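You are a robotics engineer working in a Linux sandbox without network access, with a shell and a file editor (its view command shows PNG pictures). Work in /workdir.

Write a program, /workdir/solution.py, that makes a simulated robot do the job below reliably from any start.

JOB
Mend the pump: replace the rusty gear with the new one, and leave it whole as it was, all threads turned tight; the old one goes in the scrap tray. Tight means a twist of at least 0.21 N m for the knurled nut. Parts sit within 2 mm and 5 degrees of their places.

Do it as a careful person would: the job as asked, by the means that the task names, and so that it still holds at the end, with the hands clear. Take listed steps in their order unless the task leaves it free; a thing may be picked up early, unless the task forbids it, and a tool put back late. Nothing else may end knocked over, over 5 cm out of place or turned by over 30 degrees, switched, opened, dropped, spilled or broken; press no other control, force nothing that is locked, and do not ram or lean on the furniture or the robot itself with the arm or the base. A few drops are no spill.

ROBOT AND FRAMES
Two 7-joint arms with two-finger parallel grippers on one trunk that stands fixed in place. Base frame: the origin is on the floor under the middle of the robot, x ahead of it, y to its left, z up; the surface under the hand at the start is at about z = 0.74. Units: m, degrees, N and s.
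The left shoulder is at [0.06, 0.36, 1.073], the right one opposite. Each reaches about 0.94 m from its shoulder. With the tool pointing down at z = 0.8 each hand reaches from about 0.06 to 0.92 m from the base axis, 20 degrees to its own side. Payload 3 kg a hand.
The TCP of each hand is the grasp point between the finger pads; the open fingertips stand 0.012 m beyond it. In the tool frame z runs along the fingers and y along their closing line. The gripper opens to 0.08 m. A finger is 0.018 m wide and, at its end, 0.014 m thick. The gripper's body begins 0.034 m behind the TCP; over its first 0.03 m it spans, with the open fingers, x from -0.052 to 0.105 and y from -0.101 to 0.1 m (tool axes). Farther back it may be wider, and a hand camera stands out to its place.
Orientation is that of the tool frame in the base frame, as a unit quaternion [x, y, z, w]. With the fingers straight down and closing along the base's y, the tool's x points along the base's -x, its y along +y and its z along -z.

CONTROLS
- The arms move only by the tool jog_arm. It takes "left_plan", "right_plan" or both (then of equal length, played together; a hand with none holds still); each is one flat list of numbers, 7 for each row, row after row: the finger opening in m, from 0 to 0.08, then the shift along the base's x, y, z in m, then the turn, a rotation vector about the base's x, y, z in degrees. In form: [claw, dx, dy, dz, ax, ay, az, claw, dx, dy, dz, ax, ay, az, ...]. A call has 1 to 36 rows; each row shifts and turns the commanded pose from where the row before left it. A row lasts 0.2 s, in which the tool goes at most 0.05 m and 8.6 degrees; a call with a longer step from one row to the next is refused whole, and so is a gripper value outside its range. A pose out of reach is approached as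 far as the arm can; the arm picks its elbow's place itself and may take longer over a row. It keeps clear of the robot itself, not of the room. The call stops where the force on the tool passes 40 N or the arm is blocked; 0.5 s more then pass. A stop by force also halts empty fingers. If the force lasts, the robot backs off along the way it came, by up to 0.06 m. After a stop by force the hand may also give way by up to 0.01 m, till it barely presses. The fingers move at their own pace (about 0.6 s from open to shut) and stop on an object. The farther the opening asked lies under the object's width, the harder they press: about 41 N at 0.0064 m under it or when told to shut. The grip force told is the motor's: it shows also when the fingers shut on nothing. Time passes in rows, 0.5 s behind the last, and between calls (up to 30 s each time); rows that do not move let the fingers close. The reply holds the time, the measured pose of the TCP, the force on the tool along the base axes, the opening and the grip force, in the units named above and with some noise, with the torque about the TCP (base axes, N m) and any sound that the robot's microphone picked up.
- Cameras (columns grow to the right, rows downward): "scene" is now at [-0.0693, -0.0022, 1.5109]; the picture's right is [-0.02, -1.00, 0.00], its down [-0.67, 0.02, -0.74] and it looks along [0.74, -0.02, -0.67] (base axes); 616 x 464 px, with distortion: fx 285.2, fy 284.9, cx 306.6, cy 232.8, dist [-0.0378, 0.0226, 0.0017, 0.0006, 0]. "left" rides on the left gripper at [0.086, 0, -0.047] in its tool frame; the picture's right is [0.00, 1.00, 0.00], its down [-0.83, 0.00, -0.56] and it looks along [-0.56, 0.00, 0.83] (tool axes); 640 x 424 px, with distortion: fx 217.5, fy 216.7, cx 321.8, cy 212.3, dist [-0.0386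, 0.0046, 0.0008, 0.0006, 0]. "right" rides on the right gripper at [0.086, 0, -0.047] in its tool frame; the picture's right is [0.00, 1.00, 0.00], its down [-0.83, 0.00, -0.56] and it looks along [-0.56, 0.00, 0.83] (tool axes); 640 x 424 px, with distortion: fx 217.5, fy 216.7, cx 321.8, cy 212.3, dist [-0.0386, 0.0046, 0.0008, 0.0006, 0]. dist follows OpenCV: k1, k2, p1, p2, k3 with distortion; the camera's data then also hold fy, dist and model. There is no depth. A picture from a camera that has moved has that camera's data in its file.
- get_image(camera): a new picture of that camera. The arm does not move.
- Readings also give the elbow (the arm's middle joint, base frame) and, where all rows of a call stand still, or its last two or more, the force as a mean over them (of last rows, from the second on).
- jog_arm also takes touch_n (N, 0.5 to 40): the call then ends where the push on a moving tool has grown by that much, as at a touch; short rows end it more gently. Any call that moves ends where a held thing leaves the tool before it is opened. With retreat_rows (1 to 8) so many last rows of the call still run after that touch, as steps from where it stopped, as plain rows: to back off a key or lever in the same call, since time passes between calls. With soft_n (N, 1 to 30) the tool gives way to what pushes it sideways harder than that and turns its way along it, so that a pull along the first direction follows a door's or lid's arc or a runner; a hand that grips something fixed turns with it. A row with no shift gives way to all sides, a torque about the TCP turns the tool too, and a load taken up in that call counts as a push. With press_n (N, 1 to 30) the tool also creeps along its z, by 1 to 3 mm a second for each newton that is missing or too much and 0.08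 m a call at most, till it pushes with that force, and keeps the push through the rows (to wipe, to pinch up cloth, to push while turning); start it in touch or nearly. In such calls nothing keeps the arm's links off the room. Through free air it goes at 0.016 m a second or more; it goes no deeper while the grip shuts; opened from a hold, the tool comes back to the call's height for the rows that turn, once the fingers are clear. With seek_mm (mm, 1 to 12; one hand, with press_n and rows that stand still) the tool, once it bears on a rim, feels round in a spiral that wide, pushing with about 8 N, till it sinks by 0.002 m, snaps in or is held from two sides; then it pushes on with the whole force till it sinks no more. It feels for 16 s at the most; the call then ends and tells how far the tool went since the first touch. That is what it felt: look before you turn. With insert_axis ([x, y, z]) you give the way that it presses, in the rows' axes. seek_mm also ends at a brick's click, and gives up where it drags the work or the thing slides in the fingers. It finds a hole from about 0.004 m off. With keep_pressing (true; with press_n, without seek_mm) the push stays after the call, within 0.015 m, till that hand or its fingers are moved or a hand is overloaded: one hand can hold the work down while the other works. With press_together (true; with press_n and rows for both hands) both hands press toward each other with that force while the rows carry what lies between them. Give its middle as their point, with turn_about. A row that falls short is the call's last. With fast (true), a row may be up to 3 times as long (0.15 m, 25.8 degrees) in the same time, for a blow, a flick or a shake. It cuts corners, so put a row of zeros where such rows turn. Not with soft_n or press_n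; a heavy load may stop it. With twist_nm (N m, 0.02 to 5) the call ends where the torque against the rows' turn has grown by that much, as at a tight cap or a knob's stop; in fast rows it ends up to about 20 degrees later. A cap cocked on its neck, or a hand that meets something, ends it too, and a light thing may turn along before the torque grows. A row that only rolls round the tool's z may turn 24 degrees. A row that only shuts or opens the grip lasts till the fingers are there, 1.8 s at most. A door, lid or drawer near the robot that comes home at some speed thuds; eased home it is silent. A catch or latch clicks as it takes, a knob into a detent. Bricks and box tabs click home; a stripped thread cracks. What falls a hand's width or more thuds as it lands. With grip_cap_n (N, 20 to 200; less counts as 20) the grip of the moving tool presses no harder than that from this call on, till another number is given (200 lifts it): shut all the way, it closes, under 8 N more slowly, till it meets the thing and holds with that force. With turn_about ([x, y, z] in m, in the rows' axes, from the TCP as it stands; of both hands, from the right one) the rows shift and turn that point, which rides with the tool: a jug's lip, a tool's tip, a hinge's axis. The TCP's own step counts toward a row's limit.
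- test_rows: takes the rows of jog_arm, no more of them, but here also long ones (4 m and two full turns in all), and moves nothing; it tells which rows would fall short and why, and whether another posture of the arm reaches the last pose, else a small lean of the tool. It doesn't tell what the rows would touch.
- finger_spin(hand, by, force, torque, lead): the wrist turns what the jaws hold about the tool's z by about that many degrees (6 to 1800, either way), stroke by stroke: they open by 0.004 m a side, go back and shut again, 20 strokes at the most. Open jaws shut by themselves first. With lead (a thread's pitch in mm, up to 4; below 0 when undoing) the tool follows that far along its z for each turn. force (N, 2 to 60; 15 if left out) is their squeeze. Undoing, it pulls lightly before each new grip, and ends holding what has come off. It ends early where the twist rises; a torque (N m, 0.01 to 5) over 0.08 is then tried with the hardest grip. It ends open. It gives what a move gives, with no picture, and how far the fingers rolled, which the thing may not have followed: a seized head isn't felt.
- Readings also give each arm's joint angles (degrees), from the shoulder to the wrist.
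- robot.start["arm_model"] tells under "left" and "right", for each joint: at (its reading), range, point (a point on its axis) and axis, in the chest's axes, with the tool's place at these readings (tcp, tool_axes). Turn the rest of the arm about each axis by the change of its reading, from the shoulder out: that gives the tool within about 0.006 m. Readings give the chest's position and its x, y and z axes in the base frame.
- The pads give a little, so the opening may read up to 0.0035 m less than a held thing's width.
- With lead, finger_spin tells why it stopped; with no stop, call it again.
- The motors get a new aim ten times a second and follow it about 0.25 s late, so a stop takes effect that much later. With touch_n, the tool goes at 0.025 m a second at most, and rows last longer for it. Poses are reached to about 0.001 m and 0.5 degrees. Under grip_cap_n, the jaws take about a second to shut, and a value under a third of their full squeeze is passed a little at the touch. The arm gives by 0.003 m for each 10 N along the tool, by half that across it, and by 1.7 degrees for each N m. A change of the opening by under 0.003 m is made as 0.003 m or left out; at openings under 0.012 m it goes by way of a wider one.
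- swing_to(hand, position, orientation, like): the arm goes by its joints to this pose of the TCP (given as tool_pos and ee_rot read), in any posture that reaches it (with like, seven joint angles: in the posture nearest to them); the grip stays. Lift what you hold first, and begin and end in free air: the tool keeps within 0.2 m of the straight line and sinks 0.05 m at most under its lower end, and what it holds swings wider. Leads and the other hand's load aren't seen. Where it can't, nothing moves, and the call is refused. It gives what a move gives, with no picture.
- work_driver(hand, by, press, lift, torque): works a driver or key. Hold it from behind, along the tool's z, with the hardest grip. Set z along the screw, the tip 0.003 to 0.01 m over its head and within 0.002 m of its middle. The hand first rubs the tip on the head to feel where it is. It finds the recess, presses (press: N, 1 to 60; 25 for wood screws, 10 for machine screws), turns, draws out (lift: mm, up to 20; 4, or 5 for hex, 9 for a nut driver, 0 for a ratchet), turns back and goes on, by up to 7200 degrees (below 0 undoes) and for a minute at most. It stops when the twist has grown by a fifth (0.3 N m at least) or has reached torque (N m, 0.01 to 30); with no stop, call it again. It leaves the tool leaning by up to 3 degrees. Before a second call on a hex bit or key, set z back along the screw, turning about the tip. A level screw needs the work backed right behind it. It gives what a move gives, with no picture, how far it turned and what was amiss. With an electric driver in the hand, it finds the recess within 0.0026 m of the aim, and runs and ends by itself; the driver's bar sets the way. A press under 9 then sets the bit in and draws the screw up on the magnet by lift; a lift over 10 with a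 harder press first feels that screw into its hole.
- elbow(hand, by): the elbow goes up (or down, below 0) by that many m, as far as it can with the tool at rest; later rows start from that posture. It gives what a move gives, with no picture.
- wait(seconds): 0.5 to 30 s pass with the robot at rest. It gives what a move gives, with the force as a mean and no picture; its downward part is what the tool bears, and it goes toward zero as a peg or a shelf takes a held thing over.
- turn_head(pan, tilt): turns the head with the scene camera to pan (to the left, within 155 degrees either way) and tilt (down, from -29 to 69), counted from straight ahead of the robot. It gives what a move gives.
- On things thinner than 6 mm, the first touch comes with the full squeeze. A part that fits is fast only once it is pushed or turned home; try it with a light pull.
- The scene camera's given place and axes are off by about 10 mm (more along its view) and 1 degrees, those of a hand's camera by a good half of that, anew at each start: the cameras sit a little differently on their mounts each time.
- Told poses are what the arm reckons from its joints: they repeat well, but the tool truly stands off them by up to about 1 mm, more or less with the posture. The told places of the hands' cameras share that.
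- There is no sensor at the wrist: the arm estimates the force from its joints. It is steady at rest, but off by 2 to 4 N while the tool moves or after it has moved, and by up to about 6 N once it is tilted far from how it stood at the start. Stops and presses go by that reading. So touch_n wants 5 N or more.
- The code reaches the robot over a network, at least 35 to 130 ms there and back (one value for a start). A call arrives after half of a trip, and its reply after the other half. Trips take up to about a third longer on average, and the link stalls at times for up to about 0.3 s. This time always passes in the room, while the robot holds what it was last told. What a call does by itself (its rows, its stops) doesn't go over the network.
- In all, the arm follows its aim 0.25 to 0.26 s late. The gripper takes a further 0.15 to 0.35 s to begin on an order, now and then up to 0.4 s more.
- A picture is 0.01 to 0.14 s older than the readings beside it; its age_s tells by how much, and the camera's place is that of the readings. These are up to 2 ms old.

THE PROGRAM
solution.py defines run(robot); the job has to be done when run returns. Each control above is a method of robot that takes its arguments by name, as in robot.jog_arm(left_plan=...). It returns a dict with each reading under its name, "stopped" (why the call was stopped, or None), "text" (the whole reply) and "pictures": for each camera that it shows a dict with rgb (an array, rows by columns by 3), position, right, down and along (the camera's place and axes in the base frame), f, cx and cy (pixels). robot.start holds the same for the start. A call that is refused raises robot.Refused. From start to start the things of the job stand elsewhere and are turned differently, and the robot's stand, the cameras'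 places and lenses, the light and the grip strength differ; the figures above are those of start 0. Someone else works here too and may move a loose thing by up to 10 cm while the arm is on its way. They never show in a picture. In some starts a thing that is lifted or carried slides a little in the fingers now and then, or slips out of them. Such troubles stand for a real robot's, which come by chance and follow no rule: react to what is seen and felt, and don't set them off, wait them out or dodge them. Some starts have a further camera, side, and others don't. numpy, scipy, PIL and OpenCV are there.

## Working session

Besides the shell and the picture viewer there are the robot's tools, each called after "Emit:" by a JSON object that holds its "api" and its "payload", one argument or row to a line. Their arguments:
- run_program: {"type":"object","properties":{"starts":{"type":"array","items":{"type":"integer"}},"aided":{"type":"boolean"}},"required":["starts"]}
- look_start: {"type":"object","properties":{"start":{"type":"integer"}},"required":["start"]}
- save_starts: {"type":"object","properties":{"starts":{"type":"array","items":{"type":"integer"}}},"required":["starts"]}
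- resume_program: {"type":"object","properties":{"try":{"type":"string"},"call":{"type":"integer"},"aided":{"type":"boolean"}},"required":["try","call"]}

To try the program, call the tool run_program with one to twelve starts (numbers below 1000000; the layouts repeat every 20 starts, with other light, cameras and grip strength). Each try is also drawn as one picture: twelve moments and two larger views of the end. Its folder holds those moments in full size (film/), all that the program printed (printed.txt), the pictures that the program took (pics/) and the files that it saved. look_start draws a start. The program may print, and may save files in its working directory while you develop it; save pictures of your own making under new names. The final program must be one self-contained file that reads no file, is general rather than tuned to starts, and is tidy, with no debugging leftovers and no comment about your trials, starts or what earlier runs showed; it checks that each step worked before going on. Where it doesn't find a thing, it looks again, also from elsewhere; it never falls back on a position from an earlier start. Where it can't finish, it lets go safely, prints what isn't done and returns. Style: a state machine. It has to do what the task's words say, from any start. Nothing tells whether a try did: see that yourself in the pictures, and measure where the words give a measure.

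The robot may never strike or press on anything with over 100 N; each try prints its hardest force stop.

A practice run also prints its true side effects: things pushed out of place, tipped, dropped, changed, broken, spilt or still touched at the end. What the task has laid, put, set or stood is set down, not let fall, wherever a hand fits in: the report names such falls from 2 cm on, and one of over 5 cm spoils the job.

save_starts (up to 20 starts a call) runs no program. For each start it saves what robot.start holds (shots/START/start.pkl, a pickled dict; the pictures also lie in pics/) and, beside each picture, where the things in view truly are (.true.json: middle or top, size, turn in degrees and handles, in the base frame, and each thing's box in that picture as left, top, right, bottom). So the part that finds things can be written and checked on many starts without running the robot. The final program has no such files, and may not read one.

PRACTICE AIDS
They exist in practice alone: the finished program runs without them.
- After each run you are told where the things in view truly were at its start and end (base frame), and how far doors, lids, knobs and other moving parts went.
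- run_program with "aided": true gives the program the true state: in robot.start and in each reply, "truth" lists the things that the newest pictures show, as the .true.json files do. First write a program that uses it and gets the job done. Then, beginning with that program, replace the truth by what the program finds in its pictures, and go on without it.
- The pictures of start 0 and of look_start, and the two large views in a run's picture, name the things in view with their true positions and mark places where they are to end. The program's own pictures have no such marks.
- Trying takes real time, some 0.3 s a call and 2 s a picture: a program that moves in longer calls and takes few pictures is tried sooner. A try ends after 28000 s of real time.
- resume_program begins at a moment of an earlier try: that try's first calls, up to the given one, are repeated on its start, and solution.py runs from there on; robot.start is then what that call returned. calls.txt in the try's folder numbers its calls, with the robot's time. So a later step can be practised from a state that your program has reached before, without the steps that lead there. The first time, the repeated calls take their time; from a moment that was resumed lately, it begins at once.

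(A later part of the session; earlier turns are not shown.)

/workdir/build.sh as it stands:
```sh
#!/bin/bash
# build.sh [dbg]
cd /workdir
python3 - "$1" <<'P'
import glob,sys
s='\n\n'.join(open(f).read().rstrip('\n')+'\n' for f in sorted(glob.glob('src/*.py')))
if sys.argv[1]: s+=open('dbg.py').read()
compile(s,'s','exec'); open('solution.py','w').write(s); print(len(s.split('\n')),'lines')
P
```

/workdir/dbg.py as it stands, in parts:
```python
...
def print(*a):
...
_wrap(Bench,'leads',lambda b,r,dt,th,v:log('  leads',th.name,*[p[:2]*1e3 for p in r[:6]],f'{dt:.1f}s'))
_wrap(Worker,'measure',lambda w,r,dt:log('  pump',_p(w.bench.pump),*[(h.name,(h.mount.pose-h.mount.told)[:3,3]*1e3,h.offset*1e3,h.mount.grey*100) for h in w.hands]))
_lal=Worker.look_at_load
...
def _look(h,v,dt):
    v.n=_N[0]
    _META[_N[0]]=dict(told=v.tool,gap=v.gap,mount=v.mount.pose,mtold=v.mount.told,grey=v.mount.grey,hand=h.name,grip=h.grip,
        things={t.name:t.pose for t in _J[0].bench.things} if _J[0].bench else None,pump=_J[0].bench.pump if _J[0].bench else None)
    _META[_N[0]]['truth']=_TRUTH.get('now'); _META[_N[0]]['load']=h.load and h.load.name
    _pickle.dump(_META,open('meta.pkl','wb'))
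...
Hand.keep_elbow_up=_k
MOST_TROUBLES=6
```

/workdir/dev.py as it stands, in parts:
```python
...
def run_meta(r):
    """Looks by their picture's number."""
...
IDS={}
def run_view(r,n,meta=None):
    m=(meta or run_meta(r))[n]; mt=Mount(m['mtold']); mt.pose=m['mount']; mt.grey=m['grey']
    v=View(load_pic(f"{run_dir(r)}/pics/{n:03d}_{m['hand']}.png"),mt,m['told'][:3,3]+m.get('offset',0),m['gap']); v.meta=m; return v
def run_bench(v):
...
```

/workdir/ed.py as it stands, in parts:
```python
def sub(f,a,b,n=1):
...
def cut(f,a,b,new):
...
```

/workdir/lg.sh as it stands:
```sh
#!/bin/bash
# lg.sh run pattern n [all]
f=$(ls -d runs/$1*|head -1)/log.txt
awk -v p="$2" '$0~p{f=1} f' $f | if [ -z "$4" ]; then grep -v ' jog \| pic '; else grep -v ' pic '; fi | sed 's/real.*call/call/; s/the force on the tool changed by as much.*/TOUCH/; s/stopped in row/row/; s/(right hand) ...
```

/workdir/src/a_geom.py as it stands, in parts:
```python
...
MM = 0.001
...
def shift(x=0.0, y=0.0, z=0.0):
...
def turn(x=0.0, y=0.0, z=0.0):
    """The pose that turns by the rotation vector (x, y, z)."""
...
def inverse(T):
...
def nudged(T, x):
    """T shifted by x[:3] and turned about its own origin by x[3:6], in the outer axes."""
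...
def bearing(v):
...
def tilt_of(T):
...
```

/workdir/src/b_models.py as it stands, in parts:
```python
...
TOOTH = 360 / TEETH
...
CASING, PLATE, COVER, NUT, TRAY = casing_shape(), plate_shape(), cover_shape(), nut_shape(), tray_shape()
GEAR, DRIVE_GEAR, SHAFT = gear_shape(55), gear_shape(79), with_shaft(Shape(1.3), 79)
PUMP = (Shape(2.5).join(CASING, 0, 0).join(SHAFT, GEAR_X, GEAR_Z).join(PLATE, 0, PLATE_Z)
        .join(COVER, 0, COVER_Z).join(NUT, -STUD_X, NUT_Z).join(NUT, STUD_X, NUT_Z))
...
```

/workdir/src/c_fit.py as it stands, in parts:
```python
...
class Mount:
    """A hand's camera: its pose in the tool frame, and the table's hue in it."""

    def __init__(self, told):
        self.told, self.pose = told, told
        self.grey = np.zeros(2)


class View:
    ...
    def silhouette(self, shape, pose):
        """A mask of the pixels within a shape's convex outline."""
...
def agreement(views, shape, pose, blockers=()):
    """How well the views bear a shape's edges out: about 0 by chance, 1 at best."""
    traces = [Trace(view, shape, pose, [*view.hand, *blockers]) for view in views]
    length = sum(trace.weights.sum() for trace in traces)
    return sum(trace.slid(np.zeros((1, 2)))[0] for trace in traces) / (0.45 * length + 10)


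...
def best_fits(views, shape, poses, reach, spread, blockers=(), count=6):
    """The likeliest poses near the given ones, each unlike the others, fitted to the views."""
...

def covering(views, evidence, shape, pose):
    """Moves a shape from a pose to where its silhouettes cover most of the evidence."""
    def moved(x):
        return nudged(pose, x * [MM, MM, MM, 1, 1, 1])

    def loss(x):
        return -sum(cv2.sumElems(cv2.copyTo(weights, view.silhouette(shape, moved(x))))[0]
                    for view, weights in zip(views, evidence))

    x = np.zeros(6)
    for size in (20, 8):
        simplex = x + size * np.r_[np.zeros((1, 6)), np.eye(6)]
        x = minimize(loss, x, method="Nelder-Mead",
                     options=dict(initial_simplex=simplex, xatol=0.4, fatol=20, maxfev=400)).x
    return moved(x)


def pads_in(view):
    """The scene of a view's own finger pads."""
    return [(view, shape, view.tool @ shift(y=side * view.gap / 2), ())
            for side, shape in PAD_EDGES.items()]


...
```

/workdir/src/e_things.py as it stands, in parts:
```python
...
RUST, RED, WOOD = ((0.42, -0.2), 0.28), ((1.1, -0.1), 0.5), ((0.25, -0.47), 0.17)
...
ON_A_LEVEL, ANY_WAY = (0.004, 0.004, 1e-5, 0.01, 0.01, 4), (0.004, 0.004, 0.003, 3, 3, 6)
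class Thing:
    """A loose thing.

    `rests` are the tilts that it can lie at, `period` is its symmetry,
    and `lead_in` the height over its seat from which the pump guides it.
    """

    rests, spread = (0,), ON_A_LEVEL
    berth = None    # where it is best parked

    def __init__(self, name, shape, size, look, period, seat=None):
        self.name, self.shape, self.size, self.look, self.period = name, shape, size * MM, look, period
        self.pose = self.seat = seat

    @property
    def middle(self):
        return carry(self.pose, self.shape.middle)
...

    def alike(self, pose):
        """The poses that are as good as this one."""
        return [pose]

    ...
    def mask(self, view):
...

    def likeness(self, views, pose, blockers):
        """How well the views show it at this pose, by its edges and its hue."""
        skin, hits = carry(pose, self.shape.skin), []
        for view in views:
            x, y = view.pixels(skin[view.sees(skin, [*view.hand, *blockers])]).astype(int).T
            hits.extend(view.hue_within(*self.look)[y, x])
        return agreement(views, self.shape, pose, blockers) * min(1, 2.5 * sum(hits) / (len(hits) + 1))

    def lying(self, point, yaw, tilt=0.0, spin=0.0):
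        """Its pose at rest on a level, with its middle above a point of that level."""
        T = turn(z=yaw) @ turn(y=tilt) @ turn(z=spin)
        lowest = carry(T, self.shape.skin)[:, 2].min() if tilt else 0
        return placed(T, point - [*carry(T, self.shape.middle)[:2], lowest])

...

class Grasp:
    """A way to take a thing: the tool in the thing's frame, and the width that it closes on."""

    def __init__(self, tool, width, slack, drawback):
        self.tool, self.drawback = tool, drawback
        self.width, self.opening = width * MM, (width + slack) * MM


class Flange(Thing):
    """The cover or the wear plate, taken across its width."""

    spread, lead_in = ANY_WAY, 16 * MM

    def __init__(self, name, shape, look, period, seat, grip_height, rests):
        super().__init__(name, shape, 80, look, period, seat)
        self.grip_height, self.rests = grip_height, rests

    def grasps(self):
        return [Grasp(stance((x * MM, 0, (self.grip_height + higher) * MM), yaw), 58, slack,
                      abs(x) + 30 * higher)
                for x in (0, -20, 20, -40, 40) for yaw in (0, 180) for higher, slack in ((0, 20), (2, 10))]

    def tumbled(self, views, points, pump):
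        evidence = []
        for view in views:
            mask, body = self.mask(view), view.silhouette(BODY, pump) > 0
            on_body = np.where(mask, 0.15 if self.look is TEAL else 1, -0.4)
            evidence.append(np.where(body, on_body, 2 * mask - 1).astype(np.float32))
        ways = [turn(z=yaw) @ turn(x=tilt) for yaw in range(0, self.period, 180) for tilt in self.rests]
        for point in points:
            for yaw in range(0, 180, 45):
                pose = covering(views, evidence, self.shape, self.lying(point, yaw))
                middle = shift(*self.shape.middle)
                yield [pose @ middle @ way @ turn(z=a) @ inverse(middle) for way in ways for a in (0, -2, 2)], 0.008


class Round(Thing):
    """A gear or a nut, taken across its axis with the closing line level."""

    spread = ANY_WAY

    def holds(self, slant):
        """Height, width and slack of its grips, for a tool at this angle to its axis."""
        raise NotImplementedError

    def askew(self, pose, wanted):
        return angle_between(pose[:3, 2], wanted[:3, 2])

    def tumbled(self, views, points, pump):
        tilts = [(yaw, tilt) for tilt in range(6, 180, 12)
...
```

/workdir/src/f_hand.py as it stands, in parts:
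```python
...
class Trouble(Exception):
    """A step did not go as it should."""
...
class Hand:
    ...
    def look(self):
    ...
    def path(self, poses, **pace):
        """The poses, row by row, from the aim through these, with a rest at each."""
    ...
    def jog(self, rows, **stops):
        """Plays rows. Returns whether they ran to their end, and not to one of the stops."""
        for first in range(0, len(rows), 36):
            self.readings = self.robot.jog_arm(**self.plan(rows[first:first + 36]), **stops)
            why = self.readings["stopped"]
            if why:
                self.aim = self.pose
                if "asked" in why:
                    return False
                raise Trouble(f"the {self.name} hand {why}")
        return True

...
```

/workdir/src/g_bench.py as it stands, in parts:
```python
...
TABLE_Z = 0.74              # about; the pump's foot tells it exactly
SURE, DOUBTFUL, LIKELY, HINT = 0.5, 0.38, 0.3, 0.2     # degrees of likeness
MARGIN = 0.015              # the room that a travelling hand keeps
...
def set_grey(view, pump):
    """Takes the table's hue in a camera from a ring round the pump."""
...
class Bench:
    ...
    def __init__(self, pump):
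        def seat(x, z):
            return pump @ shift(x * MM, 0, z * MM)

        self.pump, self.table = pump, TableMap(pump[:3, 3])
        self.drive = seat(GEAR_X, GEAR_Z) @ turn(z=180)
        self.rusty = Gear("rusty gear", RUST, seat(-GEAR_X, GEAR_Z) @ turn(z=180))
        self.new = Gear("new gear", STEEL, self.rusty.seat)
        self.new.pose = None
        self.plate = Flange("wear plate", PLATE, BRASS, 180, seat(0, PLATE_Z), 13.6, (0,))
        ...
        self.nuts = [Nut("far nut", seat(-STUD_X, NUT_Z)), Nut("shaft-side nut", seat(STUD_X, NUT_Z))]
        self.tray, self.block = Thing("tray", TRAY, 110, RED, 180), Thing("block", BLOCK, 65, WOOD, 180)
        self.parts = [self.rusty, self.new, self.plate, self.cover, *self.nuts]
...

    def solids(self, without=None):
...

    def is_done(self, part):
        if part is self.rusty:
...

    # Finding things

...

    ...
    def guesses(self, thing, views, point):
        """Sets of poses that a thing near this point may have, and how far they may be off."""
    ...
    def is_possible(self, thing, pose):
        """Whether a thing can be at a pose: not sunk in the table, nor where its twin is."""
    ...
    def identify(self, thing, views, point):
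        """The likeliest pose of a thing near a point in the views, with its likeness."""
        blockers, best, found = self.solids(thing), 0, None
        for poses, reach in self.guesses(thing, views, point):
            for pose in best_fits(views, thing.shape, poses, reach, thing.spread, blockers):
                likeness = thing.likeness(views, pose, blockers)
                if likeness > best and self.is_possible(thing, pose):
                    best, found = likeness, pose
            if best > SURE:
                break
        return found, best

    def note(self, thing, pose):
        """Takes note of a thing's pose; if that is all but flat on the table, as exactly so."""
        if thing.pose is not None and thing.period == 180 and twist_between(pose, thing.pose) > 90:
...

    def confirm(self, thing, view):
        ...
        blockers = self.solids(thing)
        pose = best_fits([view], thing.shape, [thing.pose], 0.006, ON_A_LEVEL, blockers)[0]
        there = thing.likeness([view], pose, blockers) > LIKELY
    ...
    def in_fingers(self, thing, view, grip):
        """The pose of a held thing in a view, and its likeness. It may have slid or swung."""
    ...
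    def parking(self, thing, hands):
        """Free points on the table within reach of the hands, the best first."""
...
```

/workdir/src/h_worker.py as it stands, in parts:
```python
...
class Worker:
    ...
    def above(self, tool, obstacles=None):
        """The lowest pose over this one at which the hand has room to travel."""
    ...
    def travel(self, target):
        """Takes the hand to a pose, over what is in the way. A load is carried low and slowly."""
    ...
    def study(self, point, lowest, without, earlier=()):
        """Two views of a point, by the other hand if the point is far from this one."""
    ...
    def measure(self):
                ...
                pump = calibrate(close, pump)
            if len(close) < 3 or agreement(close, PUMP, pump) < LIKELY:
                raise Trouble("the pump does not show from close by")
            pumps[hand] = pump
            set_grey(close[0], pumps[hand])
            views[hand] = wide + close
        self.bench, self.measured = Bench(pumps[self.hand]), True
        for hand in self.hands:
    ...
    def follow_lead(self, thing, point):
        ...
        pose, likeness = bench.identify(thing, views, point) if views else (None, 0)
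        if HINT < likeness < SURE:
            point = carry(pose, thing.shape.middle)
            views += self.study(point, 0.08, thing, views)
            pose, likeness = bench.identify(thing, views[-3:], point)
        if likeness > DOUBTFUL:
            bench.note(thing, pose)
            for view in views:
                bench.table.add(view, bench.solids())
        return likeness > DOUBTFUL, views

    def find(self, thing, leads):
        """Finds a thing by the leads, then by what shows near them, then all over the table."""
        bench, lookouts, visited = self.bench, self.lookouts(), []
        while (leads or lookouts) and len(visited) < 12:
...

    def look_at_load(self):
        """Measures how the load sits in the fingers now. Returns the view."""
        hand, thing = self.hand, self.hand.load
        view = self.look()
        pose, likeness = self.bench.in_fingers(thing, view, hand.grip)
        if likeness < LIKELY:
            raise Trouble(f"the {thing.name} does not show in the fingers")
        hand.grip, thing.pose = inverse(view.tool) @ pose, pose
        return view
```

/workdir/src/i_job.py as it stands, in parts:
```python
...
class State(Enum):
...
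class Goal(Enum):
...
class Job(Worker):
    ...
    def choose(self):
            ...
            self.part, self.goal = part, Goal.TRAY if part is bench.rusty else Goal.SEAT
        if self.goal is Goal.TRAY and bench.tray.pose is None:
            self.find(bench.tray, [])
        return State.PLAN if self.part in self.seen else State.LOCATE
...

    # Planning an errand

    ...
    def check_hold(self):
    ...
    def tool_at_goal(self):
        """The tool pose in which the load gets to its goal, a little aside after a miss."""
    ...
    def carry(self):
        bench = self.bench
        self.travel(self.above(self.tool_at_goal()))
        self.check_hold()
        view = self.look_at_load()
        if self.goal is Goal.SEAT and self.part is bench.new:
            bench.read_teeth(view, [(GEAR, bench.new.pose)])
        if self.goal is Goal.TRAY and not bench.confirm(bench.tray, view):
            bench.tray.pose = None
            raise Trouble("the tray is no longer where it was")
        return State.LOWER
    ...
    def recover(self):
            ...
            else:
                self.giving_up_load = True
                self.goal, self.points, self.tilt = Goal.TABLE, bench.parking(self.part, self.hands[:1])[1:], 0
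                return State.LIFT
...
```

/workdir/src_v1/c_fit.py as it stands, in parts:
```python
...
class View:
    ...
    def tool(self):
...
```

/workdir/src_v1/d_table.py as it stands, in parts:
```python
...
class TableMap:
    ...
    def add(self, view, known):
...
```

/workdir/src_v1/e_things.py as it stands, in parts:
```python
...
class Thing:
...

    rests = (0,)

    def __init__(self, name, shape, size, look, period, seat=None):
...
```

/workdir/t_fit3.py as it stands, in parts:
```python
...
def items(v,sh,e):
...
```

```bash
cd /workdir && python3 - <<'E'
from ed import *
sub('c_fit.py','''"""A hand's camera: its pose in the tool frame, and the table's hue in it."""''','''"""A hand's camera: its pose in the tool frame, the table's hue in it, and how clear it is."""''')
sub('c_fit.py','self.grey = np.zeros(2)','self.grey, self.clarity = np.zeros(2), 1.0')
sub('c_fit.py','length = sum(trace.weights.sum() for trace in traces)','length = sum(trace.weights.sum() * trace.view.mount.clarity for trace in traces)')
sub('h_worker.py','''            if len(close) < 3 or agreement(close, PUMP, pump) < LIKELY:
                raise Trouble("the pump does not show from close by")
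            pumps[hand] = pump
            set_grey(close[0], pumps[hand])
            views[hand] = wide + close
''','''            clarity = hand.mount.clarity * agreement(close, PUMP, pump) / USUAL
            if len(close) < 3 or clarity < 0.55:
                raise Trouble("the pump does not show from close by")
            set_grey(close[0], pump)
            pumps[hand], views[hand], hand.mount.clarity = pump, wide + close, min(clarity, 1.0)
''')
sub('g_bench.py','SURE, DOUBTFUL, LIKELY, HINT = 0.5, 0.38, 0.3, 0.2     # degrees of likeness','USUAL, SURE, DOUBTFUL, LIKELY, HINT = 0.56, 0.5, 0.38, 0.3, 0.2     # degrees of likeness')
cut('c_fit.py','def covering(','def pads_in','''def covering(views, evidence, shape, pose, freedom):
    """Moves a shape to where its silhouettes cover most of the evidence.

    `freedom` lists the ways in which it may move: 0 to 2 along the axes, 3 to 5 about them.
    """
    ways = np.diag([MM, MM, MM, 1, 1, 1])[list(freedom)]

    def loss(x):
        return -sum(cv2.sumElems(cv2.copyTo(weights, view.silhouette(shape, nudged(pose, x @ ways))))[0]
                    for view, weights in zip(views, evidence))

    x = np.zeros(len(ways))
    for size in (20, 8):
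        simplex = x + size * np.eye(len(x) + 1, len(x), -1)
        x = minimize(loss, x, method="Nelder-Mead",
                     options=dict(initial_simplex=simplex, xatol=0.4, fatol=20, maxfev=400)).x
    return nudged(pose, x @ ways)


''')
sub('e_things.py','self.lying(point, yaw))\n','self.lying(point, yaw), range(6))\n')
sub('e_things.py','''    rests, spread = (0,), ON_A_LEVEL
''','''    rests = (0,)
''')
sub('e_things.py','''    spread, lead_in = ANY_WAY, 16 * MM
''','''    lead_in = 16 * MM
''')
sub('e_things.py','''    spread = ANY_WAY

''','')
sub('e_things.py','''    def lying(self, point''','''    def fits(self, views, poses, reach, blockers):
        """The likeliest poses near the given ones."""
        return best_fits(views, self.shape, poses, reach, ANY_WAY, blockers)

    def checked(self, view, blockers):
        """Its pose, moved a little on its level to where a view shows it."""
        return best_fits([view], self.shape, [self.pose], 0.006, ON_A_LEVEL, blockers)[0]

    def lying(self, point''')
sub('e_things.py','''class Grasp:''','''class Box(Thing):
    """The tray or the block. Its edges are soft, so it is known by the patch of its hue."""

    def evidence(self, view, blockers):
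        """For each pixel: 1 if it has the hue, 0 if it may be hidden, else -1."""
        hidden = np.any([view.silhouette(shape, T) for shape, T in [*view.hand, *blockers]], axis=0)
        return np.where(self.mask(view), 1, hidden - 1).astype(np.float32)

    def likeness(self, views, pose, blockers):
        hits = misses = 0
        for view in views:
            evidence, inside = self.evidence(view, blockers), view.silhouette(self.shape, pose)
            border = cv2.dilate(inside, np.ones((25, 25))) > inside
            hits += (evidence[inside > 0] > 0).sum()
            misses += (evidence[inside > 0] < 0).sum() + (evidence[border] > 0).sum()
        return (hits / (hits + misses + 50)) ** 4

    def fits(self, views, poses, reach, blockers):
        evidence = [self.evidence(view, blockers) for view in views]
        return [covering(views, evidence, self.shape, pose, (0, 1, 5)) for pose in poses[::9]]

    def checked(self, view, blockers):
        return self.pose


class Grasp:''')
sub('e_things.py','''    def alike(self, pose):
        return [pose @ turn(z=k * TOOTH)''','''    def likeness(self, views, pose, blockers):
        """A gear on its side shows only some of its edges: its faces are in the shade."""
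        return super().likeness(views, pose, blockers) * (1.45 if 25 < tilt_of(pose) < 155 else 1)

    def alike(self, pose):
        return [pose @ turn(z=k * TOOTH)''')
sub('g_bench.py','Thing("tray", TRAY, 110, RED, 180), Thing("block"','Box("tray", TRAY, 110, RED, 180), Box("block"')
cut('g_bench.py','''        blockers, best, found = self.solids(thing), 0, None''','    def note(','''        blockers, best, found = self.solids(thing), 0, None
        for poses, reach in self.guesses(thing, views, point):
            to_beat = best * 1.15
            for pose in thing.fits(views, poses, reach, blockers):
                likeness = thing.likeness(views, pose, blockers)
                if likeness > max(best, to_beat) and self.is_possible(thing, pose):
                    best, found = likeness, pose
            if best > SURE:
                break
        return found, best

''')
sub('g_bench.py','pose = best_fits([view], thing.shape, [thing.pose], 0.006, ON_A_LEVEL, blockers)[0]','pose = thing.checked(view, blockers)')
cut('g_bench.py','    def is_done(self','    # Finding things','''    def is_scrapped(self, pose):
        """Whether a gear at this pose is in the tray."""
        return self.tray.pose is not None and bool(
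            (abs(carry(inverse(self.tray.pose) @ pose, GEAR.middle)) < (0.068, 0.053, 0.04)).all())

    def is_done(self, part):
        if part is self.rusty:
            return self.is_scrapped(part.pose)
        return part.seated and (part not in self.nuts or part.tight)

''')
cut('h_worker.py','''        if HINT < likeness < SURE:''','    def find(','''        if HINT < likeness < SURE:
            point = carry(pose, thing.shape.middle)
            views += self.study(point, 0.08, thing, views)
            pose, likeness = bench.identify(thing, views, point)
        # Rust hardly stands out from the tray's red.
        found = likeness > DOUBTFUL or (likeness > HINT / 2 and thing is bench.rusty and bench.is_scrapped(pose))
        if found:
            bench.note(thing, pose)
            for view in views:
                bench.table.add(view, bench.solids())
        return found, views

''')
# job
cut('i_job.py','''        if self.goal is Goal.TRAY and bench.tray.pose is None:
            self.find''','    # Planning an errand','''        return State.LOCATE if self.unseen() else State.PLAN

    def unseen(self):
        """What the errand needs and has not been seen since anything was touched."""
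        needed = [self.part, self.bench.tray] if self.goal is Goal.TRAY else [self.part]
        return [thing for thing in needed if thing not in self.seen]

    def locate(self):
        for thing in self.unseen():
            self.find(thing, [] if thing.pose is None else [thing.middle])
            self.seen.add(thing)
        return State.CHOOSE

''')
sub('i_job.py','''        self.travel(self.above(self.tool_at_goal()))
        self.check_hold()
        view = self.look_at_load()
''','''        over_rim = shift(z=0.026 if self.goal is Goal.TRAY else 0)
        self.travel(self.above(over_rim @ self.above(self.tool_at_goal())))
        self.check_hold()
        view, shows = self.look_at_load()
        if not shows:
            raise Trouble(f"the {self.part.name} does not show in the fingers")
''')
sub('i_job.py','''            bench.tray.pose = None
''','')
sub('i_job.py','''bench.parking(self.part, self.hands[:1])[1:], 0''','''points[1:], 0''')
sub('i_job.py','''                self.giving_up_load = True
''','''                self.giving_up_load, points = True, bench.parking(self.part, {hand, self.hands[0]})
''')
cut('h_worker.py','    def look_at_load',None,'''    def look_at_load(self):
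        """Measures how the load sits in the fingers now. Returns the view, and whether it shows."""
        hand, thing = self.hand, self.hand.load
        view = self.look()
        pose, likeness = self.bench.in_fingers(thing, view, hand.grip)
        if likeness > LIKELY:
            hand.grip, thing.pose = inverse(view.tool) @ pose, pose
        return view, likeness > LIKELY
''')
sub('f_hand.py','''                if "asked" in why:''','''                if "asked" in why or ("touch_n" in stops and "force" in why):''')
E
sed -i "s/^_wrap(Thing,'likeness'.*/for _c in (Box,Gear,Nut,Flange): _wrap(_c,'likeness',lambda s,r,dt,views,pose,bl:_SC.append(f'{r:.2f}@{tilt_of(pose):.0f}'))/; s/h.mount.grey\*100)/h.mount.grey*100,round(h.mount.clarity,2))/; s/grey=v.mount.grey,/grey=v.mount.grey,clarity=v.mount.clarity,/" dbg.py
sed -i "s/mt.grey=m\['grey'\]/mt.grey=m['grey']; mt.clarity=m.get('clarity',1)/" dev.py
cat > t_tray.py <<'E'
from dev import *
np.set_printoptions(precision=1,suppress=True,linewidth=190)
for d in sorted(glob.glob('runs/019*')+glob.glob('runs/018_start[37]')):
    r=os.path.basename(d); M=run_meta(r)
    for name,ns,pt,old in [x for x in IDS[r] if x[0] in('tray','block')][:5]:
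        V=[run_view(r,n,M) for n in ns]; m=M[min(n for n in M if n>max(ns))]; b=run_bench(V[-1]); th=[t for t in b.things if t.name==name][0]; th.pose=None
        for v in V:
            k=[M[n] for n in M if M[n]['hand']==v.meta['hand']][-1]; v.mount.pose=k['mount']; v.mount.grey=k['grey']
        tr=[t for n in M for t in (M[n]['truth'] or []) if t['name'] in ('scrap '+name,'gear '+name) and n>=min(ns)][:1]
        t=time.time(); p,l=b.identify(th,V,pt); print(r,name,ns,round(l,2),p is not None and (p[:2,3]*1e3,round(bearing(p[:3,0]),1)),tr and (tr[0]['centre'],tr[0]['yaw']),round(time.time()-t,1))
    out=[]
    for n,m in M.items():
        if m['load']=='rusty gear':
            v=run_view(r,n,M); b=run_bench(v); b.rusty.pose=v.tool@m['grip']; t=[t for t in m['truth'] if t['name']=='scrap tray'][0]
            out.append([round(b.tray.likeness([v],shift(t['centre'][0]+dx,t['centre'][1],0.74)@turn(z=90),b.solids(b.tray)),2) for dx in (0,.005,.01,.02,.04)])
    print(np.array(out).tolist())
E
python3 t_tray.py
```

```text
018_start3 tray [11, 14, 8] 0.68 (array([680.4, 205. ]), 89.8) ([0.68, 0.2, 0.755], -90.0) 0.5
018_start3 block [27, 24, 16] 0.66 (array([ 691.2, -340.3]), -87.3) ([0.69, -0.34, 0.752], -90.0) 0.5
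[]
018_start7 tray [11, 8, 24] 0.7 (array([781.4, 204.2]), 88.6) ([0.78, 0.2, 0.755], -90.0) 0.4
018_start7 block [27, 24, 13] 0.71 (array([ 790.6, -342.3]), -88.2) ([0.79, -0.34, 0.752], -90.0) 0.5
[]
019_start0 tray [14, 8, 23] 0.67 (array([782., 304.]), 88.9) ([0.78, 0.3, 0.755], -90.0) 0.4
019_start0 block [23, 26, 16] 0.69 (array([ 790.1, -241.9]), -88.0) ([0.79, -0.24, 0.752], -90.0) 0.5
019_start0 tray [358, 360] 0.34 (array([704.6, 298.6]), 90.1) ([0.704, 0.298, 0.755], -90.0) 0.4
019_start0 tray [362, 365] 0.49 (array([704.2, 295.1]), -90.5) ([0.704, 0.298, 0.755], -90.0) 0.4
019_start0 tray [367, 369] 0.33 (array([703.6, 296.7]), 89.2) ([0.704, 0.298, 0.755], -90.0) 0.3
[[0.42, 0.37, 0.29, 0.24, 0.16]]
019_start1 tray [14, 11, 8] 0.76 (array([682.5, 203.2]), 89.5) ([0.68, 0.2, 0.755], -90.0) 0.5
019_start1 block [27, 24, 11] 0.66 (array([ 741.4, -280.3]), -97.3) ([0.739, -0.279, 0.752], -98.0) 0.4
[[0.63, 0.46, 0.38, 0.26, 0.12], [0.62, 0.47, 0.43, 0.29, 0.13]]
019_start13 tray [27, 11, 24] 0.76 (array([732.2, 305. ]), 90.0) ([0.73, 0.3, 0.755], -90.0) 0.4
019_start13 block [14, 24, 11] 0.64 (array([ 741.4, -241.3]), 91.0) ([0.74, -0.24, 0.752], -90.0) 0.4
[[0.61, 0.45, 0.32, 0.15, 0.04], [0.55, 0.39, 0.26, 0.12, 0.03]]
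019_start2 tray [14, 11, 24] 0.7 (array([681.9, 201.7]), -89.7) ([0.68, 0.2, 0.755], -90.0) 0.5
019_start2 block [27, 24, 11] 0.59 (array([ 689.7, -338.9]), -88.4) ([0.69, -0.34, 0.752], -90.0) 0.4
[[0.71, 0.52, 0.41, 0.3, 0.15], [0.67, 0.48, 0.38, 0.28, 0.13]]
```

```bash
cd /workdir && sed -i 's/(hits + misses + 50)) \*\* 4/(hits + misses + 50)) ** 3/' src/e_things.py && sed -i 's/^MOST_TROUBLES=6/MOST_TROUBLES=4/' dbg.py && ./build.sh dbg
```

```text
2149 lines
```

Emit:
{"api": "run_program", "payload": {
  "starts": [0,6,7,8,10,11,13,17],
  "aided": true
}}

```text
start 0: the program ran to its end; ended at 1143 s after 538 calls; force stops 0; side effects: none; picture: runs/020_start0/film.png
truly, at the start (base frame, m): drive gear middle [0.73, 0.019, 0.798], turned -90.0 degrees; new gear middle [0.75, -0.345, 0.767], turned -123.0 degrees; wear plate middle [0.73, 0.0, 0.798], turned -90.0 degrees; pump cover middle [0.73, 0.0, 0.813], turned -90.0 degrees; knurled nut middle [0.73, 0.058, 0.832], turned -90.0 degrees; knurled nut middle [0.73, -0.058, 0.832], turned -90.0 degrees; scrap top [0.78, 0.3, 0.744], turned -90.0 degrees; gear block middle [0.79, -0.24, 0.752], turned -90.0 degrees; scrap tray middle [0.78, 0.3, 0.755], turned -90.0 degrees
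truly, at the end (base frame, m): drive gear middle [0.73, 0.019, 0.799], turned -90.0 degrees; wear plate middle [0.73, 0.0, 0.798], turned -90.0 degrees; pump cover middle [0.73, 0.0, 0.813], turned -90.0 degrees; knurled nut middle [0.73, 0.058, 0.832], turned 65.0 degrees; knurled nut middle [0.73, -0.058, 0.832], turned 104.0 degrees; rusty gear middle [0.782, 0.297, 0.771], turned -75.0 degrees; scrap top [0.78, 0.3, 0.744], turned -90.0 degrees
The right hand takes the shaft-side nut to the table.
The right hand takes the far nut to the table.
The right hand takes the cover to the table.
The right hand takes the wear plate to the table.
The left hand takes the rusty gear to the tray.
The right hand takes the new gear to its seat.
The right hand takes the wear plate to its seat.
The right hand takes the cover to its seat.
The right hand takes the far nut to its seat.
The right hand takes the shaft-side nut to its seat.
Done: the new gear is in, the pump is whole and tight, the rusty gear is in the tray.

start 6: the program ran to its end; ended at 1462 s after 653 calls; force stops 0; side effects: none; picture: runs/020_start6/film.png
truly, at the start (base frame, m): drive gear middle [0.73, -0.081, 0.798], turned -90.0 degrees; new gear middle [0.627, -0.111, 0.767], turned 17.0 degrees; wear plate middle [0.73, -0.1, 0.798], turned -90.0 degrees; pump cover middle [0.73, -0.1, 0.813], turned -90.0 degrees; knurled nut middle [0.73, -0.042, 0.832], turned -90.0 degrees; knurled nut middle [0.73, -0.158, 0.832], turned -90.0 degrees; scrap top [0.78, 0.2, 0.744], turned -90.0 degrees; scrap tray middle [0.78, 0.2, 0.755], turned -90.0 degrees; gear block middle [0.79, -0.34, 0.752], turned -90.0 degrees
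truly, at the end (base frame, m): drive gear middle [0.73, -0.081, 0.798], turned -90.0 degrees; new gear middle [0.73, -0.119, 0.787], turned 76.0 degrees; wear plate middle [0.73, -0.1, 0.798], turned -90.0 degrees; pump cover middle [0.73, -0.1, 0.813], turned -90.0 degrees; knurled nut middle [0.73, -0.042, 0.832], turned 124.0 degrees; knurled nut middle [0.73, -0.158, 0.832], turned -102.0 degrees; rusty gear middle [0.763, 0.17, 0.771], turned -111.0 degrees; scrap top [0.78, 0.2, 0.744], turned -90.0 degrees
The right hand takes the shaft-side nut to the table.
The right hand takes the far nut to the table.
The right hand takes the cover to the table.
The right hand takes the wear plate to the table.
The right hand takes the rusty gear to the table.
The right hand takes the rusty gear to the tray.
The right hand takes the new gear to its seat.
The new gear stops 20.1 mm above its place.
The new gear stops 20.3 mm above its place.
The new gear stops 20.7 mm above its place.
The new gear stops 20.8 mm above its place.
The new gear stops 20.6 mm above its place.
The right hand takes the wear plate to its seat.
The wear plate stops 41.4 mm above its place.
The right hand takes the cover to its seat.
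The right hand takes the far nut to its seat.
Trouble in LOWER: the far nut cannot be put in its seat as it is held
The right hand takes the far nut to the table.
The right hand takes the far nut to its seat.
The right hand takes the shaft-side nut to its seat.
Done: the new gear is in, the pump is whole and tight, the rusty gear is in the tray.

start 7: the program ran to its end; ended at 1134 s after 517 calls; force stops 0; side effects: none; picture: runs/020_start7/film.png
truly, at the start (base frame, m): drive gear middle [0.73, -0.081, 0.798], turned -90.0 degrees; new gear middle [0.839, -0.21, 0.767], turned -94.0 degrees; wear plate middle [0.73, -0.1, 0.798], turned -90.0 degrees; pump cover middle [0.73, -0.1, 0.813], turned -90.0 degrees; knurled nut middle [0.73, -0.042, 0.832], turned -90.0 degrees; knurled nut middle [0.73, -0.158, 0.832], turned -90.0 degrees; scrap top [0.78, 0.2, 0.744], turned -90.0 degrees; scrap tray middle [0.78, 0.2, 0.755], turned -90.0 degrees
truly, at the end (base frame, m): drive gear middle [0.73, -0.081, 0.799], turned -92.0 degrees; wear plate middle [0.73, -0.1, 0.798], turned -90.0 degrees; pump cover middle [0.73, -0.1, 0.813], turned -90.0 degrees; knurled nut middle [0.73, -0.042, 0.832], turned 91.0 degrees; knurled nut middle [0.73, -0.158, 0.832], turned 69.0 degrees; rusty gear middle [0.782, 0.199, 0.771], turned -45.0 degrees; scrap top [0.78, 0.2, 0.744], turned -90.0 degrees
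The right hand takes the shaft-side nut to the table.
The right hand takes the far nut to the table.
The right hand takes the cover to the table.
The right hand takes the wear plate to the table.
The left hand takes the rusty gear to the tray.
The right hand takes the new gear to its seat.
The right hand takes the wear plate to its seat.
The right hand takes the cover to its seat.
The right hand takes the far nut to its seat.
The right hand takes the shaft-side nut to its seat.
Done: the new gear is in, the pump is whole and tight, the rusty gear is in the tray.

start 8: the program ran to its end; ended at 1054 s after 516 calls; force stops 1, the hardest at 40 N; side effects: none; picture: runs/020_start8/film.png
truly, at the start (base frame, m): drive gear middle [0.63, -0.181, 0.798], turned -90.0 degrees; new gear middle [0.76, -0.24, 0.767], turned 31.0 degrees; wear plate middle [0.63, -0.2, 0.798], turned -90.0 degrees; pump cover middle [0.63, -0.2, 0.813], turned -90.0 degrees; knurled nut middle [0.63, -0.142, 0.832], turned -90.0 degrees; knurled nut middle [0.63, -0.258, 0.832], turned -90.0 degrees; scrap top [0.68, 0.1, 0.744], turned -90.0 degrees; gear block middle [0.69, -0.44, 0.752], turned -90.0 degrees
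truly, at the end (base frame, m): drive gear middle [0.63, -0.181, 0.799], turned -89.0 degrees; new gear middle [0.63, -0.22, 0.787], turned 20.0 degrees; wear plate middle [0.63, -0.2, 0.798], turned -90.0 degrees; pump cover middle [0.63, -0.2, 0.813], turned -90.0 degrees; knurled nut middle [0.63, -0.142, 0.832], turned 97.0 degrees; knurled nut middle [0.63, -0.258, 0.832], turned 82.0 degrees; rusty gear middle [0.682, 0.1, 0.771], turned -76.0 degrees; scrap top [0.68, 0.1, 0.744], turned -90.0 degrees; gear block middle [0.69, -0.44, 0.752], turned -90.0 degrees
The right hand takes the shaft-side nut to the table.
The right hand takes the far nut to the table.
The right hand takes the cover to the table.
The right hand takes the wear plate to the table.
The right hand takes the rusty gear to the tray.
The right hand takes the new gear to its seat.
The right hand takes the wear plate to its seat.
The right hand takes the cover to its seat.
The cover stops 33.9 mm above its place.
The right hand takes the far nut to its seat.
The right hand takes the shaft-side nut to its seat.
Done: the new gear is in, the pump is whole and tight, the rusty gear is in the tray.

start 10: the program ran to its end; ended at 1127 s after 535 calls; force stops 0; side effects: none; picture: runs/020_start10/film.png
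truly, at the start (base frame, m): drive gear middle [0.68, -0.181, 0.798], turned -90.0 degrees; new gear middle [0.824, -0.543, 0.767], turned 68.0 degrees; wear plate middle [0.68, -0.2, 0.798], turned -90.0 degrees; pump cover middle [0.68, -0.2, 0.813], turned -90.0 degrees; knurled nut middle [0.68, -0.142, 0.832], turned -90.0 degrees; knurled nut middle [0.68, -0.258, 0.832], turned -90.0 degrees; scrap top [0.73, 0.1, 0.744], turned -90.0 degrees; scrap tray middle [0.73, 0.1, 0.755], turned -90.0 degrees; gear block middle [0.74, -0.44, 0.752], turned -90.0 degrees
truly, at the end (base frame, m): drive gear middle [0.68, -0.181, 0.798], turned -89.0 degrees; new gear middle [0.68, -0.219, 0.787], turned 75.0 degrees; wear plate middle [0.68, -0.2, 0.798], turned -90.0 degrees; pump cover middle [0.68, -0.2, 0.813], turned -90.0 degrees; knurled nut middle [0.68, -0.142, 0.832], turned 90.0 degrees; knurled nut middle [0.68, -0.258, 0.832], turned 93.0 degrees; rusty gear middle [0.714, 0.07, 0.771], turned -105.0 degrees; scrap top [0.73, 0.1, 0.744], turned -90.0 degrees
The right hand takes the shaft-side nut to the table.
The right hand takes the far nut to the table.
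The right hand takes the cover to the table.
The right hand takes the wear plate to the table.
The right hand takes the rusty gear to the tray.
The right hand takes the new gear to its seat.
The new gear stops 20.0 mm above its place.
The right hand takes the wear plate to its seat.
The right hand takes the cover to its seat.
The right hand takes the far nut to its seat.
The right hand takes the shaft-side nut to its seat.
Done: the new gear is in, the pump is whole and tight, the rusty gear is in the tray.

start 11: the program ran to its end; ended at 1200 s after 544 calls; force stops 1, the hardest at 40 N; side effects: none; picture: runs/020_start11/film.png
truly, at the start (base frame, m): drive gear middle [0.63, -0.081, 0.798], turned -90.0 degrees; new gear middle [0.777, -0.342, 0.767], turned -131.0 degrees; wear plate middle [0.63, -0.1, 0.798], turned -90.0 degrees; pump cover middle [0.63, -0.1, 0.813], turned -90.0 degrees; knurled nut middle [0.63, -0.042, 0.832], turned -90.0 degrees; knurled nut middle [0.63, -0.158, 0.832], turned -90.0 degrees; scrap top [0.68, 0.2, 0.744], turned -90.0 degrees; gear block middle [0.69, -0.34, 0.752], turned -90.0 degrees; scrap tray middle [0.68, 0.2, 0.755], turned -90.0 degrees
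truly, at the end (base frame, m): drive gear middle [0.63, -0.081, 0.799], turned -91.0 degrees; new gear middle [0.63, -0.12, 0.787], turned -89.0 degrees; wear plate middle [0.63, -0.1, 0.798], turned -90.0 degrees; pump cover middle [0.63, -0.1, 0.813], turned -90.0 degrees; knurled nut middle [0.63, -0.042, 0.832], turned 86.0 degrees; knurled nut middle [0.63, -0.158, 0.832], turned 64.0 degrees; rusty gear middle [0.68, 0.17, 0.771], turned 165.0 degrees; scrap top [0.68, 0.2, 0.744], turned -90.0 degrees
The right hand takes the shaft-side nut to the table.
The right hand takes the far nut to the table.
The right hand takes the cover to the table.
The right hand takes the wear plate to the table.
The right hand takes the rusty gear to the tray.
The right hand takes the new gear to its seat.
The right hand takes the wear plate to its seat.
The right hand takes the cover to its seat.
The right hand takes the far nut to its seat.
The right hand takes the shaft-side nut to its seat.
Done: the new gear is in, the pump is whole and tight, the rusty gear is in the tray.

start 13: the program ran to its end; ended at 3140 s after 1117 calls; force stops 0; side effects: none; picture: runs/020_start13/film.png
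truly, at the start (base frame, m): drive gear middle [0.68, 0.019, 0.798], turned -90.0 degrees; new gear middle [0.798, 0.093, 0.767], turned -139.0 degrees; wear plate middle [0.68, 0.0, 0.798], turned -90.0 degrees; pump cover middle [0.68, 0.0, 0.813], turned -90.0 degrees; knurled nut middle [0.68, 0.058, 0.832], turned -90.0 degrees; knurled nut middle [0.68, -0.058, 0.832], turned -90.0 degrees; scrap top [0.73, 0.3, 0.744], turned -90.0 degrees; gear block middle [0.74, -0.24, 0.752], turned -90.0 degrees; scrap tray middle [0.73, 0.3, 0.755], turned -90.0 degrees
truly, at the end (base frame, m): drive gear middle [0.68, 0.019, 0.799], turned -89.0 degrees; wear plate middle [0.68, 0.0, 0.798], turned -90.0 degrees; pump cover middle [0.68, 0.0, 0.813], turned -90.0 degrees; knurled nut middle [0.486, -0.232, 0.756], turned -44.0 degrees; knurled nut middle [0.68, -0.058, 0.832], turned -114.0 degrees; rusty gear middle [0.731, 0.3, 0.771], turned -105.0 degrees; scrap top [0.73, 0.3, 0.744], turned -90.0 degrees
The left hand takes the shaft-side nut to the table.
The left hand takes the far nut to the table.
The left hand takes the cover to the table.
The left hand takes the wear plate to the table.
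The left hand takes the rusty gear to the tray.
The left hand takes the new gear to its seat.
The left hand takes the wear plate to its seat.
Trouble in CARRY: the left hand stopped in row 19 (left hand): the held thing left the tool; the commanded pose is now the measured one
The left hand takes the cover to its seat.
The left hand takes the far nut to its seat.
The left hand takes the shaft-side nut to its seat.
Trouble in LOWER: the shaft-side nut cannot be put in its seat as it is held
Trouble in CARRY: the left hand stopped in row 17 (left hand): the held thing left the tool; the commanded pose is now the measured one
The left hand takes the shaft-side nut to the table.
The left hand takes the shaft-side nut to the table.
The left hand takes the shaft-side nut to the table.
The left hand takes the shaft-side nut to the table.
The left hand takes the shaft-side nut to the table.
The left hand takes the shaft-side nut to the table.
The left hand takes the shaft-side nut to the table.
The left hand takes the shaft-side nut to the table.
The left hand takes the shaft-side nut to the table.
The left hand takes the shaft-side nut to the table.
The left hand takes the shaft-side nut to the table.
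The left hand takes the shaft-side nut to the table.
The left hand takes the shaft-side nut to the table.
The left hand takes the shaft-side nut to the table.
The left hand takes the shaft-side nut to the table.
The left hand takes the shaft-side nut to the table.
The left hand takes the shaft-side nut to the table.
The left hand takes the shaft-side nut to the table.
The left hand takes the shaft-side nut to the table.
The left hand takes the shaft-side nut to the table.
The left hand takes the shaft-side nut to the table.
The left hand takes the shaft-side nut to the table.
Not done: not in place, or not tight: shaft-side nut

start 17: the program ran to its end; ended at 1108 s after 509 calls; force stops 0; side effects: none; picture: runs/020_start17/film.png
truly, at the start (base frame, m): drive gear middle [0.63, -0.131, 0.798], turned -90.0 degrees; new gear middle [0.845, -0.366, 0.767], turned -55.0 degrees; wear plate middle [0.63, -0.15, 0.798], turned -90.0 degrees; pump cover middle [0.63, -0.15, 0.813], turned -90.0 degrees; knurled nut middle [0.63, -0.092, 0.832], turned -90.0 degrees; knurled nut middle [0.63, -0.208, 0.832], turned -90.0 degrees; scrap top [0.68, 0.15, 0.744], turned -90.0 degrees; scrap tray middle [0.68, 0.15, 0.755], turned -90.0 degrees; gear block middle [0.69, -0.39, 0.752], turned -90.0 degrees; gear pump leaflet middle [0.907, -0.036, 0.873], turned -101.0 degrees
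truly, at the end (base frame, m): drive gear middle [0.63, -0.131, 0.799], turned -90.0 degrees; new gear middle [0.63, -0.17, 0.787], turned -89.0 degrees; wear plate middle [0.63, -0.15, 0.798], turned -90.0 degrees; pump cover middle [0.63, -0.15, 0.813], turned -90.0 degrees; knurled nut middle [0.63, -0.092, 0.832], turned 141.0 degrees; knurled nut middle [0.63, -0.208, 0.832], turned 126.0 degrees; rusty gear middle [0.68, 0.12, 0.771], turned -75.0 degrees; scrap top [0.68, 0.15, 0.744], turned -90.0 degrees
The right hand takes the shaft-side nut to the table.
The right hand takes the far nut to the table.
The right hand takes the cover to the table.
The right hand takes the wear plate to the table.
The right hand takes the rusty gear to the tray.
The right hand takes the new gear to its seat.
The right hand takes the wear plate to its seat.
The wear plate is no longer where it was.
The right hand takes the wear plate to its seat.
The right hand takes the cover to its seat.
The right hand takes the far nut to its seat.
The right hand takes the shaft-side nut to its seat.
Done: the new gear is in, the pump is whole and tight, the rusty gear is in the tray.
```

```bash
cd /workdir; ./lg.sh 020_start13 'CARRY shaft-side nut SEAT' 64 | cut -c1-215
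```

```text
1103.7 == CARRY shaft-side nut SEAT call 471
1111.1 load shaft-side nut grip change [-1.1 0.1 0.8] [-0. -0. -0.] (679.9,59.5,839.0) tilt 0.3 yaw -45.8 0.92@1 0.92@1 0.92@1 | truth-est [ 0.1 -0.6 1.2] tilt 0 yaw 129.0 target-miss [-0.7 1.8 14.9]
1111.1 == LOWER shaft-side nut SEAT call 474
1111.1 >> Trouble in LOWER: the shaft-side nut cannot be put in its seat as it is held
1111.1 == RECOVER shaft-side nut SEAT call 474
1111.1 == LIFT shaft-side nut TABLE call 474
1112.4 == CARRY shaft-side nut TABLE call 475
1116.7 >> Trouble in CARRY: the left hand row 17 (left hand): the held thing left the tool; the commanded pose is now the measured one
1116.7 == RECOVER shaft-side nut TABLE call 476
1116.7 == RELEASE shaft-side nut TABLE call 476
1119.0 == LOCATE shaft-side nut TABLE call 478
1126.4 anchor [ 0.1 0.7 -1. ]
1126.4 identify shaft-side nut 0.10 near [ 566.8 -137.1 755.8] (565.5,-153.6,746.7) tilt 72.1 yaw -4.6 0.11@127 0.10@72 0.08@64 9.8s | truth-est [52.9 17. 4.5] tilt 180 yaw -1.0 
1126.4 leads shaft-side nut [ 628.2 -140.3] [688.2 159.7] [636.2 283.7] [648.2 167.7] [ 572.2 -568.3] [ 752.2 -572.3] 0.2s
1139.0 anchor [-0.3 -0.5 -0.1]
1140.4 elbow left 1.183 1.189 [-0.1 0.1 0.3]
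1147.3 anchor [0.2 0.2 0.7]
1147.3 identify shaft-side nut 0.77 near [ 628.2 -140.3 755.8] (632.6,-140.4,770.5) tilt 179.4 yaw 176.9 0.77@179 0.32@88 0.24@74 1.9s | truth-est [0.6 0.3 1.2] tilt 180 yaw -1.0 
1147.3 == CHOOSE shaft-side nut TABLE call 487
1147.3 == PLAN shaft-side nut SEAT call 487
1147.3 can_pass left True (630.8,-140.4,768.1) yaw -180.0 lean [ -0. -30.] (482.7,-231.4,768.8) yaw -209.9 lean [-15.5 -26.3]
1147.3 >> The left hand takes the shaft-side nut to the table.
1147.3 == GRASP shaft-side nut TABLE call 488
1175.0 anchor [-0.8 -0.7 0.3]
1175.0 confirm shaft-side nut True (632.0,-140.9,770.5) tilt 179.4 yaw 176.9 0.63@179 | truth-est [1.1 0.8 1.2] tilt 180 yaw -1.0
1185.1 == LIFT shaft-side nut TABLE call 498
1186.9 == CARRY shaft-side nut TABLE call 499
1191.8 load shaft-side nut grip change [7.4 0.1 3.2] [-0. 0.4 -0.5] (491.1,-236.4,801.9) tilt 179.8 yaw 147.3 0.86@180 0.83@180 0.75@175 | truth-est [ 0.9 0.5 -0.2] tilt 179 yaw -40.0 target-miss [ 7. -4.1 30.7]
1191.8 == LOWER shaft-side nut TABLE call 502
1201.0 load shaft-side nut grip change [-0.1 0. 0.1] [ 0. -0. 0.7] (484.3,-232.8,771.4) tilt 179.6 yaw 146.6 0.75@180 0.74@180 0.70@179 | truth-est [0.6 0.7 0.3] tilt 179 yaw -40.0 target-miss [ 0.1 -0.5 0.2]
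1201.0 == RELEASE shaft-side nut TABLE call 505
1205.4 == LOCATE shaft-side nut TABLE call 508
1228.7 identify shaft-side nut 0.69 near [ 484.4 -232.7 755.7] (485.7,-231.8,772.9) tilt 179.1 yaw 146.2 0.69@179 0.1s | truth-est [-0.8 0. -1.2] tilt 180 yaw -40.0 
1228.7 == CHOOSE shaft-side nut TABLE call 515
1228.7 == PLAN shaft-side nut SEAT call 515
1268.5 can_pass left True (485.8,-231.9,770.9) yaw 0.0 lean [0. 0.] (484.2,-232.4,769.3) yaw 0.0 lean [0.9 0.2]
1268.5 >> The left hand takes the shaft-side nut to the table.
1268.5 == GRASP shaft-side nut TABLE call 518
1276.2 confirm shaft-side nut True (483.1,-232.4,772.9) tilt 179.1 yaw 146.1 0.59@179 | truth-est [ 1.8 0.6 -1.2] tilt 180 yaw -40.0
1285.9 == LIFT shaft-side nut TABLE call 528
1287.5 == CARRY shaft-side nut TABLE call 529
1288.9 elbow left 1.1649 1.1891 [-0.3 -1.1 0. ]
1290.5 load shaft-side nut grip change [-1.1 0.2 1.1] [-0. -0. -0.1] (485.4,-231.8,785.6) tilt 179.9 yaw 146.4 0.56@180 0.52@179 0.52@179 | truth-est [0.6 0.8 0.1] tilt 179 yaw -40.0 target-miss [ 1.2 0.5 14.3]
1290.5 == LOWER shaft-side nut TABLE call 532
1296.2 load shaft-side nut grip change [ 0.5 -0.1 -0.4] [-0. -0. -0.] (484.6,-232.2,772.4) tilt 179.9 yaw 146.4 0.41@180 0.41@180 0.41@178 | truth-est [ 1.3 0.2 -0.7] tilt 179 yaw -40.0 target-miss [0.5 0.2 1.2]
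1296.2 == RELEASE shaft-side nut TABLE call 536
1300.2 == LOCATE shaft-side nut TABLE call 539
1320.6 identify shaft-side nut 0.69 near [ 484.7 -232.2 756.7] (486.5,-231.0,772.0) tilt 179.2 yaw 145.5 0.69@179 0.1s | truth-est [-0.4 -0.8 -0.3] tilt 180 yaw -40.0 
1320.6 == CHOOSE shaft-side nut TABLE call 545
1320.6 == PLAN shaft-side nut SEAT call 545
1360.5 can_pass left True (486.5,-231.1,770.0) yaw 0.0 lean [-0. -0.] (484.2,-232.4,769.3) yaw -0.0 lean [ 0.7 -0.3]
1360.5 >> The left hand takes the shaft-side nut to the table.
1360.5 == GRASP shaft-side nut TABLE call 548
1368.0 confirm shaft-side nut True (484.9,-232.0,772.0) tilt 179.2 yaw 145.3 0.71@179 | truth-est [ 1.2 0.2 -0.3] tilt 180 yaw -40.0
1377.9 == LIFT shaft-side nut TABLE call 558
1379.5 == CARRY shaft-side nut TABLE call 559
1382.0 load shaft-side nut grip change [-1.2 0.2 1.1] [-0. 0. -0.2] (485.2,-233.2,787.1) tilt 179.9 yaw 145.5 0.71@179 0.68@180 0.68@180 | truth-est [-0.2 1.2 0.6] tilt 179 yaw -40.0 target-miss [ 1. -0.9 15.9]
1382.0 == LOWER shaft-side nut TABLE call 562
1387.8 load shaft-side nut grip change [-0.3 -0. 0.2] [ 0. 0. -0.1] (484.9,-232.1,771.1) tilt 179.9 yaw 146.1 0.49@180 0.49@180 0.46@179 | truth-est [0. 0.1 0.6] tilt 179 yaw -39.0 target-miss [ 0.7 0.2 -0.1]
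1387.8 == RELEASE shaft-side nut TABLE call 566
1391.9 == LOCATE shaft-side nut TABLE call 569
1412.4 identify shaft-side nut 0.70 near [ 485. -232.1 755.4] (485.1,-230.2,772.6) tilt 179.6 yaw 145.8 0.70@180 0.1s | truth-est [-0. -0.7 -0.9] tilt 180 yaw -39.0 
1412.4 == CHOOSE shaft-side nut TABLE call 575
1412.4 == PLAN shaft-side nut SEAT call 575
```

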